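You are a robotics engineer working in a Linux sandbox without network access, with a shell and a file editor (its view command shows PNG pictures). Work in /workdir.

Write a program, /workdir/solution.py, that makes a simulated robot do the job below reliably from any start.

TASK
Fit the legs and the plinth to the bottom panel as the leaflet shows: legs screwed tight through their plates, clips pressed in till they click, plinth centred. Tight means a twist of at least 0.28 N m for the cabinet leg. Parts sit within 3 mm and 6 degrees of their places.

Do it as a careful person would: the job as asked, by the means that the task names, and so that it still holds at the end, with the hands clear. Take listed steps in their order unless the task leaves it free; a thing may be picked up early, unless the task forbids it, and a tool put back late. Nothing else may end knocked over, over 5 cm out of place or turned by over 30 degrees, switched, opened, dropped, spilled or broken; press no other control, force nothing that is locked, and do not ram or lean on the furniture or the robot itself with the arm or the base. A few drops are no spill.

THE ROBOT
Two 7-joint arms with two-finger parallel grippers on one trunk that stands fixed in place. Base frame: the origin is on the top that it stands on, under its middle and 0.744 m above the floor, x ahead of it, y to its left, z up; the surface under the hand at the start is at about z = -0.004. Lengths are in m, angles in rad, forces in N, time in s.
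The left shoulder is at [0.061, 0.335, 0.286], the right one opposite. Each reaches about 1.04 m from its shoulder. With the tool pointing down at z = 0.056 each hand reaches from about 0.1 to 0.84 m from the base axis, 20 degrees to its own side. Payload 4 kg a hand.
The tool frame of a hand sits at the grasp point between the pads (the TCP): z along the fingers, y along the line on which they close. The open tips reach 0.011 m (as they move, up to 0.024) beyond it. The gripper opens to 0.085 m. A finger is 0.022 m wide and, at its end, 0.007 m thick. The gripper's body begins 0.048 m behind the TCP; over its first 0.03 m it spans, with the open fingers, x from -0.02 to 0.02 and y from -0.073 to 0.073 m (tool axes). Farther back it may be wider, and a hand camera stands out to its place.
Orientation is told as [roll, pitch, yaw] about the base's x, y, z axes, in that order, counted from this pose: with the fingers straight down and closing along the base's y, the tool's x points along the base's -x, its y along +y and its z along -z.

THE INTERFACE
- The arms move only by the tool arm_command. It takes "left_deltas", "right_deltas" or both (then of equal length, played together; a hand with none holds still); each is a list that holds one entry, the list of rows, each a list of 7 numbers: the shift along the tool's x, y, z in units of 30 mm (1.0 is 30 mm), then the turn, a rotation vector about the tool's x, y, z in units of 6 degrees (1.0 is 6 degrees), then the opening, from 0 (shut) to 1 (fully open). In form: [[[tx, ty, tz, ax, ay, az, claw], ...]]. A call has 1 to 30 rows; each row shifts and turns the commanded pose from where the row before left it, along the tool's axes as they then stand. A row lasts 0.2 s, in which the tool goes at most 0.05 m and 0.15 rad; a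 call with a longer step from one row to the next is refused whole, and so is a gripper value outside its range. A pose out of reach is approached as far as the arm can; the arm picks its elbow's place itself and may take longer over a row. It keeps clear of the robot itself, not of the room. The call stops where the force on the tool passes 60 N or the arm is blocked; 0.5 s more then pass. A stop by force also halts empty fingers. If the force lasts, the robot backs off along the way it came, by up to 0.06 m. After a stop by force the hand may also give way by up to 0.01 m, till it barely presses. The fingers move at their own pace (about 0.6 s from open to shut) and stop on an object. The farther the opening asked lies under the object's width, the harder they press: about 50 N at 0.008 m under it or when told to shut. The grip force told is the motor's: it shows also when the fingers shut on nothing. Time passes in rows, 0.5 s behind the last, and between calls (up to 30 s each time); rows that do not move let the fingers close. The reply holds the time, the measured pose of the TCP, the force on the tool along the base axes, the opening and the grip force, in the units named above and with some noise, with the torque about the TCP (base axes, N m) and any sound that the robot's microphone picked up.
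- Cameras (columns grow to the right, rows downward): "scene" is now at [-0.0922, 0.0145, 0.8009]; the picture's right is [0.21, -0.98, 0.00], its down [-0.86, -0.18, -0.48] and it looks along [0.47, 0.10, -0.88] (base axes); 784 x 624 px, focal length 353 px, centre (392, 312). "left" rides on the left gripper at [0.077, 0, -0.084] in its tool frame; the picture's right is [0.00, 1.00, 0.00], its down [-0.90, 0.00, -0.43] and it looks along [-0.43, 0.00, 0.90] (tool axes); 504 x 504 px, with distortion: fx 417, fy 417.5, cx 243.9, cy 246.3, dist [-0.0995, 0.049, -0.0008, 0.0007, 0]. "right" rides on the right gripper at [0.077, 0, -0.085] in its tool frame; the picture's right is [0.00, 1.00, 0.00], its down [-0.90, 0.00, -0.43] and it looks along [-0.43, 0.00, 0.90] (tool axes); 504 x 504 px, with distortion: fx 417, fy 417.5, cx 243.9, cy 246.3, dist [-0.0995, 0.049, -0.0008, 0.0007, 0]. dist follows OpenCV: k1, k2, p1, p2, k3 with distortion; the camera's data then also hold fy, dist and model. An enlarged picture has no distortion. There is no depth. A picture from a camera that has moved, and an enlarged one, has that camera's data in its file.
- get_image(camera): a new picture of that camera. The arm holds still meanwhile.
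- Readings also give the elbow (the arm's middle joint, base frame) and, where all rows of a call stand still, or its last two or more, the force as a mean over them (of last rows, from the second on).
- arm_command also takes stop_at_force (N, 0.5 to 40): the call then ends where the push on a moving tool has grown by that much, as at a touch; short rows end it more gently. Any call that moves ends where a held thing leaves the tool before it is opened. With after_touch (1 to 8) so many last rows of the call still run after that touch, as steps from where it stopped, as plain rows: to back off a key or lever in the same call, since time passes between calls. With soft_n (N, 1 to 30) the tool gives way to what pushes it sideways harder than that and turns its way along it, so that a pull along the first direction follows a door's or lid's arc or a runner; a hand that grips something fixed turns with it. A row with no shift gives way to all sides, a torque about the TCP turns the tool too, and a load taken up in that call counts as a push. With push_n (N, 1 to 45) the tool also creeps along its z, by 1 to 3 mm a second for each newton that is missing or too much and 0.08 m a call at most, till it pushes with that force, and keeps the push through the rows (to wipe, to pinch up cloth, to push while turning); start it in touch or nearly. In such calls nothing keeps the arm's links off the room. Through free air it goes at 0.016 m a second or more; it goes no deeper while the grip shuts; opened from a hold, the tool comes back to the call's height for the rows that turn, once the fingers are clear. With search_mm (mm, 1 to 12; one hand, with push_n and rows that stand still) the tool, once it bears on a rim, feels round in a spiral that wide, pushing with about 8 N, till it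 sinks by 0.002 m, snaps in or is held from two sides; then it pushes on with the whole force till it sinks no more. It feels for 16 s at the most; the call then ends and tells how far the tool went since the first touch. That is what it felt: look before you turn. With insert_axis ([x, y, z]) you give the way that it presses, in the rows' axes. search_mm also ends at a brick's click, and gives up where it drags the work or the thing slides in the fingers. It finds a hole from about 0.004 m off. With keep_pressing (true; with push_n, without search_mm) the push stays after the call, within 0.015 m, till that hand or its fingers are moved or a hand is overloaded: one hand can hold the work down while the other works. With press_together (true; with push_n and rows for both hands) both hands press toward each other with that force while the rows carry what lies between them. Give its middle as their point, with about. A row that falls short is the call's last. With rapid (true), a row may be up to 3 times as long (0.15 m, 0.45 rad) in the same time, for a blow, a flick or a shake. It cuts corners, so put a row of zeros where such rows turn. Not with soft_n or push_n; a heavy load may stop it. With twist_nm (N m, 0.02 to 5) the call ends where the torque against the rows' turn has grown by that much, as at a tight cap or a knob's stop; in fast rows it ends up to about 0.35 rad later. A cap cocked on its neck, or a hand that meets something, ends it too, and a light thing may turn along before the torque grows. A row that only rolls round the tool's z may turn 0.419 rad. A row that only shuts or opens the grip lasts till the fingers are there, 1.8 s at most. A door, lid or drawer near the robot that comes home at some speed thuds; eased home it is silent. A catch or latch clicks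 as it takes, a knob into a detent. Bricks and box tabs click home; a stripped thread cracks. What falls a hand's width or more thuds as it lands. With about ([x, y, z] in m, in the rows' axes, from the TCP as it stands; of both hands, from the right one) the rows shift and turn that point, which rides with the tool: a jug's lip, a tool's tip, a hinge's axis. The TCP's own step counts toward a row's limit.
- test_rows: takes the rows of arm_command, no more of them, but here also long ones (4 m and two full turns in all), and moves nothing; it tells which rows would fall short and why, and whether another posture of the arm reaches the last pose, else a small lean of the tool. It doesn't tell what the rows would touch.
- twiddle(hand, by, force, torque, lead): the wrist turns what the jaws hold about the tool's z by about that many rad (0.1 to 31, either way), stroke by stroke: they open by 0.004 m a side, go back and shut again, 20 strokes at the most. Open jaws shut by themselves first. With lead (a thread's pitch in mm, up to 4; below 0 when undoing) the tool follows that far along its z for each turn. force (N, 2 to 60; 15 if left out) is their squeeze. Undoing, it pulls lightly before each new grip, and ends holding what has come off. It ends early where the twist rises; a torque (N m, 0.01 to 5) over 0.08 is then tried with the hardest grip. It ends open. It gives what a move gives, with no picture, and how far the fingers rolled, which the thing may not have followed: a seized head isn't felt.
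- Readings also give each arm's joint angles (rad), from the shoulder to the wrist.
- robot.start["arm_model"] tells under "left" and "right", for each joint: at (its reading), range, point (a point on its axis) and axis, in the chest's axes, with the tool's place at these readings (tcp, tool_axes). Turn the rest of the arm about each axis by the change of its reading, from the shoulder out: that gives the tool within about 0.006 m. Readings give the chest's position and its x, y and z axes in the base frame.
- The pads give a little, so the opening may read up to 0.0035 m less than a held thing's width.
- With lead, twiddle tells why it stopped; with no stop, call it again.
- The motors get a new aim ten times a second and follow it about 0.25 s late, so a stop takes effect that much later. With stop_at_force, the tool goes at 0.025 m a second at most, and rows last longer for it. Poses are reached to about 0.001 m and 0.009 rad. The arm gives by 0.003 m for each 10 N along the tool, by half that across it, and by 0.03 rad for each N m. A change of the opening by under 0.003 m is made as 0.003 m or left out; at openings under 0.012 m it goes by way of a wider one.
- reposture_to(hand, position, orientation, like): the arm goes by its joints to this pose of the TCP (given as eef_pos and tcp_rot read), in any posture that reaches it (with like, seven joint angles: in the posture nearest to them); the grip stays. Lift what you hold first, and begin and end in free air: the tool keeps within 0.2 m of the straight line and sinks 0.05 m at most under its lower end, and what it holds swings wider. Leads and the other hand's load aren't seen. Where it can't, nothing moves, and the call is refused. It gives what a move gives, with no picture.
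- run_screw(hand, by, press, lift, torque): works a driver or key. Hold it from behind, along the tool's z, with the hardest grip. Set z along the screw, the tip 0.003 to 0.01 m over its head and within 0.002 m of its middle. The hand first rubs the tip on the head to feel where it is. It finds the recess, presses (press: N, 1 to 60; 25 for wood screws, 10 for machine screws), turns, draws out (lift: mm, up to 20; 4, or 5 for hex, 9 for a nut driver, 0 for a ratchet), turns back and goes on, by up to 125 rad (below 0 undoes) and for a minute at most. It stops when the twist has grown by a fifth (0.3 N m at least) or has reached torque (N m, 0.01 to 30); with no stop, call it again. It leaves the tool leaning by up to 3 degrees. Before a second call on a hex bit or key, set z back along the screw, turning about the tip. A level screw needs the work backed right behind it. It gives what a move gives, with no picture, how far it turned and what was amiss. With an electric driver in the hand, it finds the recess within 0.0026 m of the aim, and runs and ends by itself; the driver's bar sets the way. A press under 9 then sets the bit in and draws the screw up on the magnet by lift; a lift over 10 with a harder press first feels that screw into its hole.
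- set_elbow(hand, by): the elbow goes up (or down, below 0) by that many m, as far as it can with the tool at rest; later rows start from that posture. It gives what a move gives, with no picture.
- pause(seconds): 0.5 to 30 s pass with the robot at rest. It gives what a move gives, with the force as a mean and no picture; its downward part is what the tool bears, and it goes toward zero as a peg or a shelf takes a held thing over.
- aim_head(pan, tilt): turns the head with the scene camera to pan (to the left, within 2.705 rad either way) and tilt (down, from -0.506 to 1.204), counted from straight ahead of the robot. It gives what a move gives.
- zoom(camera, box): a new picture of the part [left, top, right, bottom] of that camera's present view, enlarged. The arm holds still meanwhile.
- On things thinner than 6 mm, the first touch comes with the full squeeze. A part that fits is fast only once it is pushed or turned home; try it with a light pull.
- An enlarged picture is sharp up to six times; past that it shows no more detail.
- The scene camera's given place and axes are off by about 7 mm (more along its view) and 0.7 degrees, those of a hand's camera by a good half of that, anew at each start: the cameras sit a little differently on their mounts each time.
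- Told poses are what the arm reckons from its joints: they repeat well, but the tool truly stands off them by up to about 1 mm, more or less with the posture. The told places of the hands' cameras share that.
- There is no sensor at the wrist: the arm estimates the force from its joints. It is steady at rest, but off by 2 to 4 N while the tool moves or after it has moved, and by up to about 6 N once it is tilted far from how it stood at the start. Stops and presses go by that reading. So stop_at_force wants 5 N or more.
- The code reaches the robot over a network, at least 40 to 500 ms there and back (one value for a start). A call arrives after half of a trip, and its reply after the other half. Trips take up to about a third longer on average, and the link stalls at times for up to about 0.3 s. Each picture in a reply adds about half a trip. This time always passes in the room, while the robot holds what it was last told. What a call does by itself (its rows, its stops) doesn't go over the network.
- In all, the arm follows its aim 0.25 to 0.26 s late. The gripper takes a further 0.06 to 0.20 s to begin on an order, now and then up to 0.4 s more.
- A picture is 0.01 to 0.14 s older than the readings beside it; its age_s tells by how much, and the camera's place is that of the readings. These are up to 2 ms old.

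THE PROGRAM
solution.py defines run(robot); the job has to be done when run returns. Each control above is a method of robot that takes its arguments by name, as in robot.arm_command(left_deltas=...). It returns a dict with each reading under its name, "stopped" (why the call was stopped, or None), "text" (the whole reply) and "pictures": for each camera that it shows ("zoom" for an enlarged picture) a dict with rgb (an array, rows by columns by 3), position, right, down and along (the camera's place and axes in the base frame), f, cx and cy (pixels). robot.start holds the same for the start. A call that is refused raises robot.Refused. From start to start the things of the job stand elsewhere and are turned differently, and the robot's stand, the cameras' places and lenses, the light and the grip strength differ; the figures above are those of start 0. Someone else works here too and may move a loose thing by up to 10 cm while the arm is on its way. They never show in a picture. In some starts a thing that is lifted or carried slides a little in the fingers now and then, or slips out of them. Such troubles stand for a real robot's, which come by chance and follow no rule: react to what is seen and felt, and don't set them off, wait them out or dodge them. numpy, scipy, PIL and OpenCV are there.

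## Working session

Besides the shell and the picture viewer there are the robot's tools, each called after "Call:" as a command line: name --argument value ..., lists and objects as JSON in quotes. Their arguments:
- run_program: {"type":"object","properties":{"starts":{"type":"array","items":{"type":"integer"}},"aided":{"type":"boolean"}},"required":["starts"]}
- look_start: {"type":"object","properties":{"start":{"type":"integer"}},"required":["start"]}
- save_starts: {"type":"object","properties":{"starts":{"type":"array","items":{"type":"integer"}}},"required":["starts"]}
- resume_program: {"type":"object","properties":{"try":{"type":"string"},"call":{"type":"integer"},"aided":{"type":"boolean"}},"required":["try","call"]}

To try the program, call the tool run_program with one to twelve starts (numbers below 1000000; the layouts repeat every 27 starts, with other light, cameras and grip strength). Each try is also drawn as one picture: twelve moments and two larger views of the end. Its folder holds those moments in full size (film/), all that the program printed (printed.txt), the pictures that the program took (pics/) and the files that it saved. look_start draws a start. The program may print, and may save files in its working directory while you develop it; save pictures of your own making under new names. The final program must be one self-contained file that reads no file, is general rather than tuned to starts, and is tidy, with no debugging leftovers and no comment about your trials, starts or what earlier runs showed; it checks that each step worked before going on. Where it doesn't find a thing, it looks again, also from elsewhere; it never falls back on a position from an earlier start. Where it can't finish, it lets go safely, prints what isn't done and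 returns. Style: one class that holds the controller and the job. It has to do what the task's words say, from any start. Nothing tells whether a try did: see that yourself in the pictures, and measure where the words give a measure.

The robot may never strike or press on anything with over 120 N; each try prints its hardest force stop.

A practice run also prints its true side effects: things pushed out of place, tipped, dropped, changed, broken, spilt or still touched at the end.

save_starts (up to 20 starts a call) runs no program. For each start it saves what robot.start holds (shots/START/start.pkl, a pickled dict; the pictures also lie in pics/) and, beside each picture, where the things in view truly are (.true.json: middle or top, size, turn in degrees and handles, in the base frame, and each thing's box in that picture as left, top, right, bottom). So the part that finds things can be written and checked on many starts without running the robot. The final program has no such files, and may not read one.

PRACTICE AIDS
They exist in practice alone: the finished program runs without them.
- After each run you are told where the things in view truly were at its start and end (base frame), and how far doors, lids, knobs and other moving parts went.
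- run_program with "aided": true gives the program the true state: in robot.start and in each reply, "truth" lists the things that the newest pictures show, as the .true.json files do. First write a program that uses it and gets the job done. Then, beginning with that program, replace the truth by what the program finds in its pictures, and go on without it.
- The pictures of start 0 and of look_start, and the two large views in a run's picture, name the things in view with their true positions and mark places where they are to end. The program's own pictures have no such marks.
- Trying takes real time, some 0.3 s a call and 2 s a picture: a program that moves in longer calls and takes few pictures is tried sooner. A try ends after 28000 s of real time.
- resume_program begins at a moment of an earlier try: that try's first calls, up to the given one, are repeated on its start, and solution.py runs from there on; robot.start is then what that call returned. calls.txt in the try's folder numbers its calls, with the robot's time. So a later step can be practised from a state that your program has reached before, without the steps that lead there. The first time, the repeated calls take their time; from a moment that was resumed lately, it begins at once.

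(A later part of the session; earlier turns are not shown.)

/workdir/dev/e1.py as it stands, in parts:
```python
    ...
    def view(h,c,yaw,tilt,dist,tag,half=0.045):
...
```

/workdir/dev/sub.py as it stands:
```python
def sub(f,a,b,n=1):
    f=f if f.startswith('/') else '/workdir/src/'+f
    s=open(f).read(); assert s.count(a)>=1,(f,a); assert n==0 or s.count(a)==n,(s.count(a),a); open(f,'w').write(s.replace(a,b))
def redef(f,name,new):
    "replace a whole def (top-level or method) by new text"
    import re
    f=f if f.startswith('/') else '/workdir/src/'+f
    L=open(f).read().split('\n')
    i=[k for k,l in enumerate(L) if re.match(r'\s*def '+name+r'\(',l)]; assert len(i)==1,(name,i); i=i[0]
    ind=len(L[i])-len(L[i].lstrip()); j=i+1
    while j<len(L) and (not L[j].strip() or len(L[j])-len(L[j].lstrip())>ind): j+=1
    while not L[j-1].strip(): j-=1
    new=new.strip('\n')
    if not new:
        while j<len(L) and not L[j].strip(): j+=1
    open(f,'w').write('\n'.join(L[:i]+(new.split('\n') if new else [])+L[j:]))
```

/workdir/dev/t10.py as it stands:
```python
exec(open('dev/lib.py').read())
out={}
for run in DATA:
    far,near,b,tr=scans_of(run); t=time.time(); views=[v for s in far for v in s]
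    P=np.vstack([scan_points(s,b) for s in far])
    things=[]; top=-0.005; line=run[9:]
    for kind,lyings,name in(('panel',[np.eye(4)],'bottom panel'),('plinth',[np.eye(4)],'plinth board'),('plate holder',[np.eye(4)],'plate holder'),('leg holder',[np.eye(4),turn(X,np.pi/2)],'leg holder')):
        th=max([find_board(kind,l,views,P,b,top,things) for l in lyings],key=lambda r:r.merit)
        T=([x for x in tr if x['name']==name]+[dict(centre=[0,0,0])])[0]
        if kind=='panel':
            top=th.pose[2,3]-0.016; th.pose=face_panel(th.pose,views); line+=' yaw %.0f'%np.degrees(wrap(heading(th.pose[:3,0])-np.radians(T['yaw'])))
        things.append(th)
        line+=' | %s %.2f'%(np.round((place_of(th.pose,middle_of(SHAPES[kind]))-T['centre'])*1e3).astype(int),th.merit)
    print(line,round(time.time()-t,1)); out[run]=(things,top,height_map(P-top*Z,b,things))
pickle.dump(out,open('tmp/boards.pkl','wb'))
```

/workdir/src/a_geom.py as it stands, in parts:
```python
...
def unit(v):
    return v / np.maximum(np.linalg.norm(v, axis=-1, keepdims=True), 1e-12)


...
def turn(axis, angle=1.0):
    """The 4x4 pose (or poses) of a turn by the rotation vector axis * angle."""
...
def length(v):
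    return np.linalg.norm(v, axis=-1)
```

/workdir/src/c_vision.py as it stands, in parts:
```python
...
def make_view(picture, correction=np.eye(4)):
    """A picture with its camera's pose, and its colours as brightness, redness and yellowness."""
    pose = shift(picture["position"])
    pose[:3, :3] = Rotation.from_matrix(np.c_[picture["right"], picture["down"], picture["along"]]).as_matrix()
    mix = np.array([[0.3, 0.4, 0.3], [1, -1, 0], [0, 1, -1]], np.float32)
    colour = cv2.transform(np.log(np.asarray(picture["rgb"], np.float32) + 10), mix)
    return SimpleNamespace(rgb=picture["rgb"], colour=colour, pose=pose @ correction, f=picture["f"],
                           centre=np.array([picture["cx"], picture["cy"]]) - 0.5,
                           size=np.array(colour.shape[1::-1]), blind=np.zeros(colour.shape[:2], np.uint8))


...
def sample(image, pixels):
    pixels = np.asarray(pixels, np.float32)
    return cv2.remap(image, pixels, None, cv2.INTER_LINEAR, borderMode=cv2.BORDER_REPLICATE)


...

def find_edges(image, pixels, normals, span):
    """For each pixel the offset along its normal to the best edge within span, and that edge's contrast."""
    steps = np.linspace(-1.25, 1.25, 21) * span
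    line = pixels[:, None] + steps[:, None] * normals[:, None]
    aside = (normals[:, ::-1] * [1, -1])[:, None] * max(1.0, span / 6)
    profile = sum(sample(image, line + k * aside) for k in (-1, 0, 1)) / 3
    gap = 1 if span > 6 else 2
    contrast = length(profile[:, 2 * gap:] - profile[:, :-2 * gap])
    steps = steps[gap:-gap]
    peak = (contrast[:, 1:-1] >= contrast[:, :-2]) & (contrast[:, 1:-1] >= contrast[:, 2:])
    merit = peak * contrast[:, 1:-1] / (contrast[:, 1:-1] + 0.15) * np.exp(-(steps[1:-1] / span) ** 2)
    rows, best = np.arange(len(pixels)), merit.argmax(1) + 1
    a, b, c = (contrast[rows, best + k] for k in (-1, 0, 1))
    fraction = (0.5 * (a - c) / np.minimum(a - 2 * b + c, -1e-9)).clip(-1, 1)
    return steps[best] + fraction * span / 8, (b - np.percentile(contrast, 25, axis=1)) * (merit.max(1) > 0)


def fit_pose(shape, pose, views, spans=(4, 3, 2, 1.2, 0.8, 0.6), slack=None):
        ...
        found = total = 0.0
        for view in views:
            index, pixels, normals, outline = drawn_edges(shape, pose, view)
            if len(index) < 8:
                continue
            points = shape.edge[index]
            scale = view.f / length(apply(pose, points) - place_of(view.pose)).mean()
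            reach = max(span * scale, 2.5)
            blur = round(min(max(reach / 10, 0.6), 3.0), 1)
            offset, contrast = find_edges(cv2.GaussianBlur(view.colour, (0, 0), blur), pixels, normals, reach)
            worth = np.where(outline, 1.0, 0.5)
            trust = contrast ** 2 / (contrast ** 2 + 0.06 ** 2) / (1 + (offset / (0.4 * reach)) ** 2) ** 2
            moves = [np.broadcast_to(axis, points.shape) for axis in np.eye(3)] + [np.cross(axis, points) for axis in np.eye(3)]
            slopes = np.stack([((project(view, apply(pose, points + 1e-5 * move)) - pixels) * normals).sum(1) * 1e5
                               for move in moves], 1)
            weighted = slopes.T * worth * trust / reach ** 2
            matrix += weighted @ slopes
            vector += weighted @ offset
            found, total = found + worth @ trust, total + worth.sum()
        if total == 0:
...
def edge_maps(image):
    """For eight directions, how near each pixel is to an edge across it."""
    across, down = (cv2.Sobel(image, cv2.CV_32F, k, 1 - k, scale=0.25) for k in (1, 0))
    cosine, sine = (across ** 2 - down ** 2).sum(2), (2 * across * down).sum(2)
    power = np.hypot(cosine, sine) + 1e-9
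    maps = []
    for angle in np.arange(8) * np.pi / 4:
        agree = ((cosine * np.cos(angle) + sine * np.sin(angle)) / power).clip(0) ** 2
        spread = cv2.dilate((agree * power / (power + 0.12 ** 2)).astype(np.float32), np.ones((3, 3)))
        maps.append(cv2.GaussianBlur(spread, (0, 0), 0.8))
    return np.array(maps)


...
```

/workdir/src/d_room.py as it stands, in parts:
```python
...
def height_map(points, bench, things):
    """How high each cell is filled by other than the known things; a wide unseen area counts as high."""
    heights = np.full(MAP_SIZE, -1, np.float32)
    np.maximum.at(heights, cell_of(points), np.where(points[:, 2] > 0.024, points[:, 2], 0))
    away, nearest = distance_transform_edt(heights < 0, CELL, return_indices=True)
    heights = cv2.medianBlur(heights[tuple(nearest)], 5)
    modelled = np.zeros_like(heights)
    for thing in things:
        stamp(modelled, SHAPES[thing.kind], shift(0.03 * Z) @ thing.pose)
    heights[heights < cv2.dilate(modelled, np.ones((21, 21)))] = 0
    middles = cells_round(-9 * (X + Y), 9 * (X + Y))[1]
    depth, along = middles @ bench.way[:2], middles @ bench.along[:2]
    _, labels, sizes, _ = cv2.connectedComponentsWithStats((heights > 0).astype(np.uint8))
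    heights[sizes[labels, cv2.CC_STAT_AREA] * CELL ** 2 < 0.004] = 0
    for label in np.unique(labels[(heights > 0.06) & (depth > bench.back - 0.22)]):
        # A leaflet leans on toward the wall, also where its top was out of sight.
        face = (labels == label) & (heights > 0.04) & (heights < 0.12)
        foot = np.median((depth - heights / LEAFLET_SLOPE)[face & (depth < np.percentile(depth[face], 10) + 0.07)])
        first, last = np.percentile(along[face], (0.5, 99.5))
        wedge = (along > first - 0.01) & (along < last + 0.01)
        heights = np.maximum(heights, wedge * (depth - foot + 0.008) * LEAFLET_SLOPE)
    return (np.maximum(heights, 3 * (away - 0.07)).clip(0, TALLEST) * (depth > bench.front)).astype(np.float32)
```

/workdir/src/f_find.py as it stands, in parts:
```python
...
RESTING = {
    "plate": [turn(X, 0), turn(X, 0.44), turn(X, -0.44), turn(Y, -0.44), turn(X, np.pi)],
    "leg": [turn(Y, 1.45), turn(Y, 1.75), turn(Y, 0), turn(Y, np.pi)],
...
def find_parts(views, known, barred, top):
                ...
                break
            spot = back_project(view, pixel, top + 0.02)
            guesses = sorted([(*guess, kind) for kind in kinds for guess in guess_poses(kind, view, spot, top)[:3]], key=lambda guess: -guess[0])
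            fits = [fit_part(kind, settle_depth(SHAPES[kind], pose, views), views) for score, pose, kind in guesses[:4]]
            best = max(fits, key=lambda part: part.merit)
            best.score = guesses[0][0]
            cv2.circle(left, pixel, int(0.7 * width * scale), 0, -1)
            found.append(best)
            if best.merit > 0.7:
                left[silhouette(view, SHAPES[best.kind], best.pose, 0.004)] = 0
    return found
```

View /workdir/tmp/a.png

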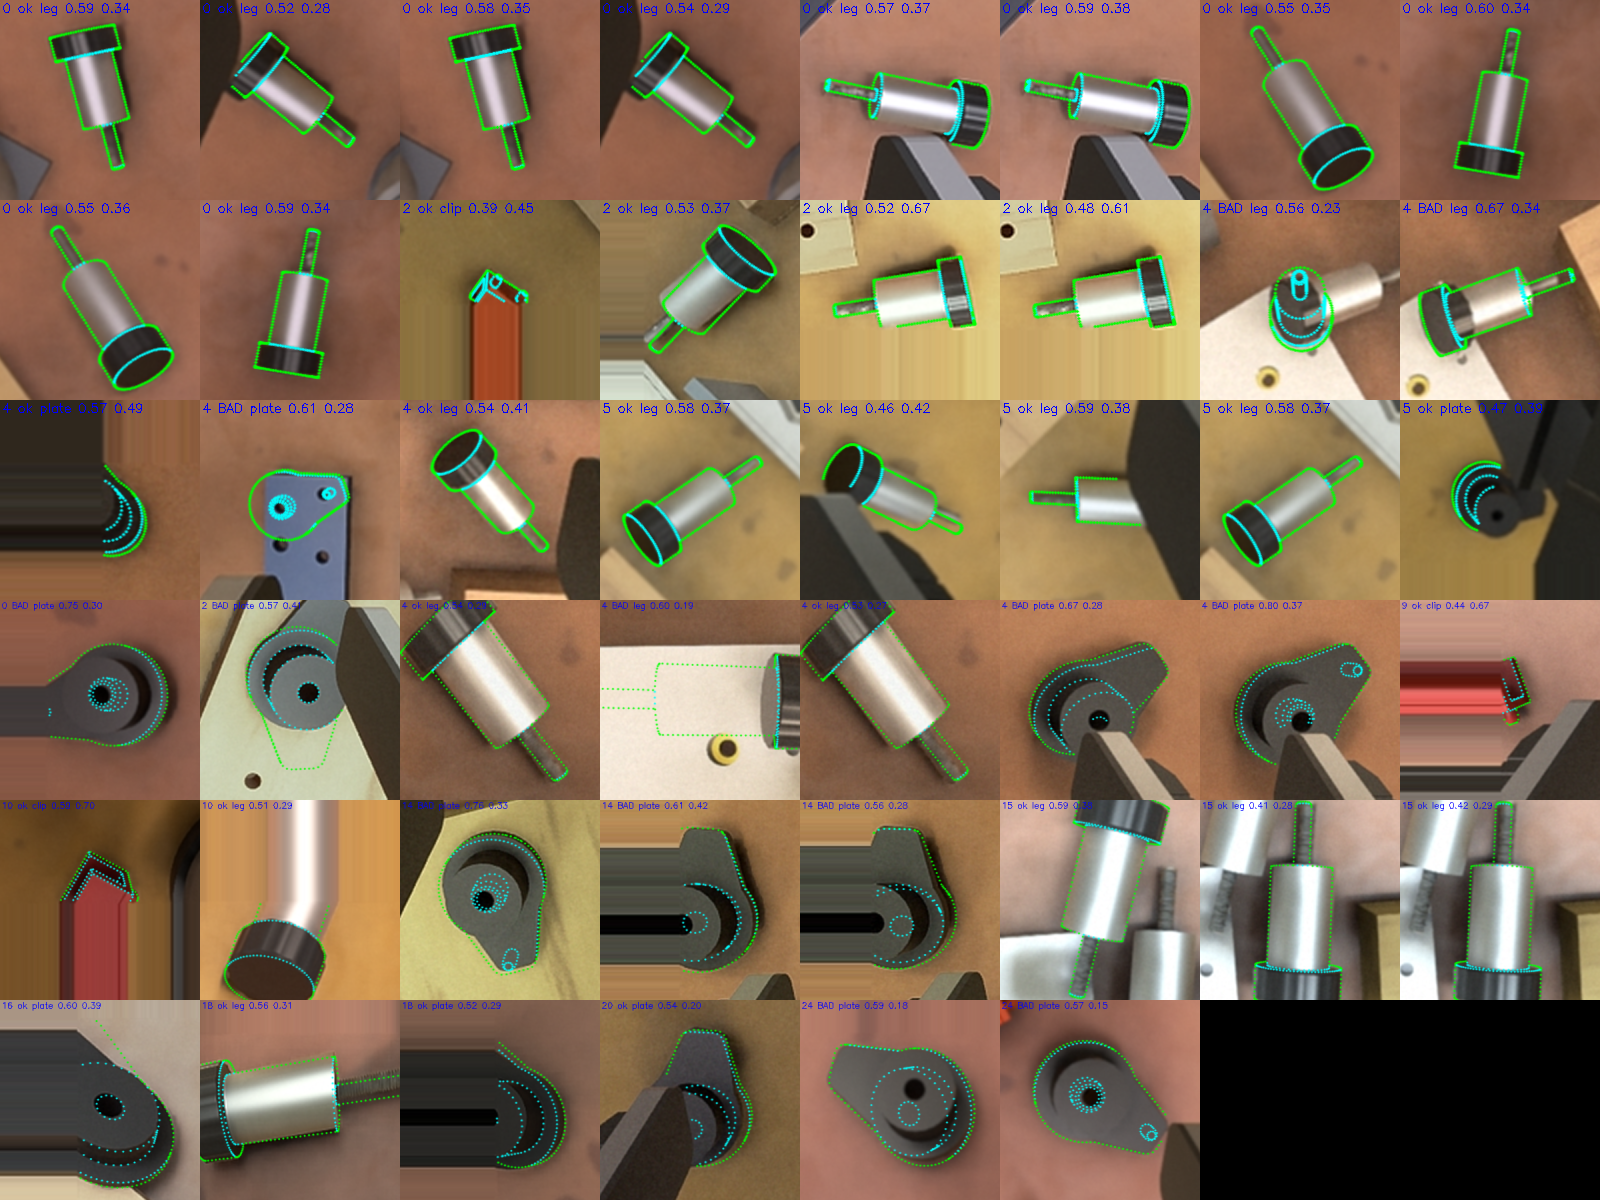

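```bash
cd /workdir && python3 - <<'E'
exec(open('dev/sub.py').read())
redef('c_vision.py','find_edges','''
def find_edges(image, pixels, normals, reach):
    """For each pixel the offset along its normal to the best sharp edge within reach, and that edge's contrast."""
    steps = np.arange(-int(reach / 0.5) - 7, int(reach / 0.5) + 8) * 0.6
    line = pixels[:, None] + steps[:, None] * normals[:, None]
    aside = (normals[:, ::-1] * [1, -1])[:, None]
    profile = sum(sample(image, line + k * aside) for k in (-2.4, -0.8, 0.8, 2.4)) / 4
    change = profile[:, 4:] - profile[:, :-4]
    around = ((change[:, 8:] + change[:, :-8]) * unit(change[:, 4:-4])).sum(2) / 2
    size, steps = length(change[:, 4:-4]), steps[7:-7]
    peak = (size[:, 1:-1] >= size[:, :-2]) & (size[:, 1:-1] >= size[:, 2:])
    contrast = peak * (size - around.clip(0) - 0.025).clip(0)[:, 1:-1]
    rows, best = np.arange(len(pixels)), (contrast / (contrast + 0.15) * np.exp(-(steps / reach) ** 2)).argmax(1)
    a, b, c = (size[rows, best + k] for k in range(3))
    return steps[best] + 0.3 * ((a - c) / np.minimum(a - 2 * b + c, -1e-9)).clip(-1, 1), contrast[rows, best]
''')
sub('c_vision.py','''            blur = round(min(max(reach / 10, 0.6), 3.0), 1)
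            offset, contrast = find_edges(cv2.GaussianBlur(view.colour, (0, 0), blur), pixels, normals, reach)''','''            offset, contrast = find_edges(view.soft, pixels, normals, reach)''')
sub('c_vision.py',"0.06 ** 2) / (1","0.04 ** 2) / (1")
sub('c_vision.py','''    return SimpleNamespace(rgb=picture["rgb"], colour=colour,''','''    soft = cv2.GaussianBlur(colour, (0, 0), 0.7) * np.float32([0.9, 1.5, 1.1])
    return SimpleNamespace(rgb=picture["rgb"], colour=colour, soft=soft,''')
sub('c_vision.py','''    across, down = (cv2.Sobel(image,''','''    image = (image - 0.8 * cv2.GaussianBlur(image, (0, 0), 2)) * np.float32([1.3, 2.2, 1.6])
    across, down = (cv2.Sobel(image,''')
sub('d_room.py',"np.unique(labels[(heights > 0.06) & (depth > bench.back - 0.22)])","np.unique(labels[(np.abs(heights - 0.09) < 0.02) & (depth > bench.back - 0.22)])")
sub('f_find.py',", turn(Y, -0.44), turn(X, np.pi)]",", turn(Y, -0.44)]")
sub('f_find.py',"if best.merit > 0.7:","if best.share > 0.3:")
E
python3 dev/t10.py >/dev/null; python3 dev/t11.py far; cp tmp/a.png tmp/b.png; python3 dev/t11.py near; python3 -c "
import cv2,numpy as np
a,b=cv2.imread('tmp/b.png'),cv2.imread('tmp/a.png');cv2.imwrite('tmp/a.png',np.vstack([a[:600],b[:600]]))"
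```

```text
0 29 7.4 p1.05 p1.02 p0.96 p1.03 l0.89 l0.84 l0.71 l0.71 c1.02 c0.88
2 31 7.9 p1.22 p1.22 p1.17 p1.16 l0.86 l0.79 l0.84 l0.79 c0.97 c1.08
4 23 5.9 p1.03 p1.11 p1.03 p1.08 l0.64 l0.76 l0.74 l0.69 c1.08 c1.21
5 24 6.0 p1.07 p1.09 p1.10 p1.11 l0.77 l0.83 l0.67 l0.91 c0.79 c0.88
9 27 6.9 p1.12 p1.06 p0.99 p1.09 l0.77 l0.79 l0.75 l0.77 c1.19 c1.24
10 29 7.3 p1.05 p1.14 l0.97 l0.74 l0.80 l0.83 c1.25 c1.20 p1.05 p0.91
12 26 6.7 p1.21 p1.12 p1.19 p0.94 l0.98 l0.83 l0.80 l0.62 c0.97 c0.81
14 28 7.0 p1.17 p1.10 p1.22 p1.14 l0.71 l0.82 l0.86 l0.84 c1.19 c1.20
15 43 10.9 p1.16 p1.12 p1.07 p1.15 l0.90 l0.79 l0.86 l0.74 c0.94 c0.92
16 27 6.7 p1.04 p1.02 p1.19 p1.11 l0.84 l0.79 l0.76 l0.80 c0.94 c0.00
18 30 6.8 p1.22 p1.00 p1.09 p1.10 l0.82 l0.73 l0.92 l0.71 c1.15 c1.22
19 26 6.3 p1.18 p1.11 p1.08 p1.12 l0.81 l0.62 l0.71 l0.59 c1.11 c1.20
20 20 5.1 p1.09 p1.13 p1.11 l0.88 l0.85 l0.87 l0.77 c1.07 c1.19 p1.19
21 23 5.7 p1.14 p1.12 p1.05 p0.97 l0.89 l0.99 l0.89 l0.81 c0.84 c1.21
22 17 4.2 p1.12 p1.09 l0.79 l0.70 l0.93 l0.84 c1.15 c1.18 p0.83 p1.19
23 26 6.5 p1.14 p1.07 p1.09 p1.09 l0.61 l0.89 l0.71 l0.82 c1.22 c1.10
24 21 5.4 p1.03 p0.97 p1.04 p1.01 l0.65 l0.82 l0.89 l0.79 c0.99 c1.12
340 [[0.4189 0.5274 0.7196 0.8678 1.16  ]
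 [0.3749 0.4174 0.5351 0.6183 0.7381]
 [0.7123 0.8327 1.0023 1.1695 1.3843]] 110 [[0.4377 0.6235 0.6716 0.8861]
 [0.2543 0.5035 0.6056 0.7379]
 [0.8591 0.9989 1.047  1.2641]]
0 3 0.7 p0.72 c1.02 c1.09
2 8 2.0 p0.87 c0.79
4 7 1.8 p0.88 p1.07 l0.55 l0.59 c1.15 c1.25
5 2 0.4 c0.91 c0.99
9 5 1.1 l0.84 l0.86 c1.14 c1.15
10 8 1.9 p0.76 l0.84 l0.59 c1.28 c1.19 p0.99 p1.11
12 12 2.7 p1.09 p0.92 p1.17 c1.08 c0.97
14 4 0.9 p0.61 p0.74 c1.29 c1.25
15 13 3.1 l0.71 l0.49 c1.05 c0.97
16 16 3.8 p1.01 p1.14 p1.03 p0.97 c0.98 c1.04
18 12 2.9 p0.75 p1.06 p1.05 p1.10 l0.58 l0.60 c1.25 c1.19
19 3 0.7 p1.20 c1.13 c1.17
20 4 0.9 p0.74 c1.19 c1.27 p0.31
21 6 1.3 p0.68 p0.93 c1.15 c1.16
22 4 1.0 l1.10 c1.16 c1.22 p0.87
23 6 1.5 p1.22 p0.89 p0.88 c1.18 c1.07
24 4 1.0 p0.81 p0.80 c1.08 c1.11
87 [[0.2889 0.4851 0.8155 1.0076 1.1949]
 [0.238  0.3647 0.5697 0.6535 0.7592]
 [0.7811 0.8836 1.2095 1.3412 1.4415]] 30 [[0.3798 0.7197 0.7372 0.8344]
 [0.1322 0.353  0.4254 0.4633]
 [0.9548 1.1699 1.3071 1.3288]]
```

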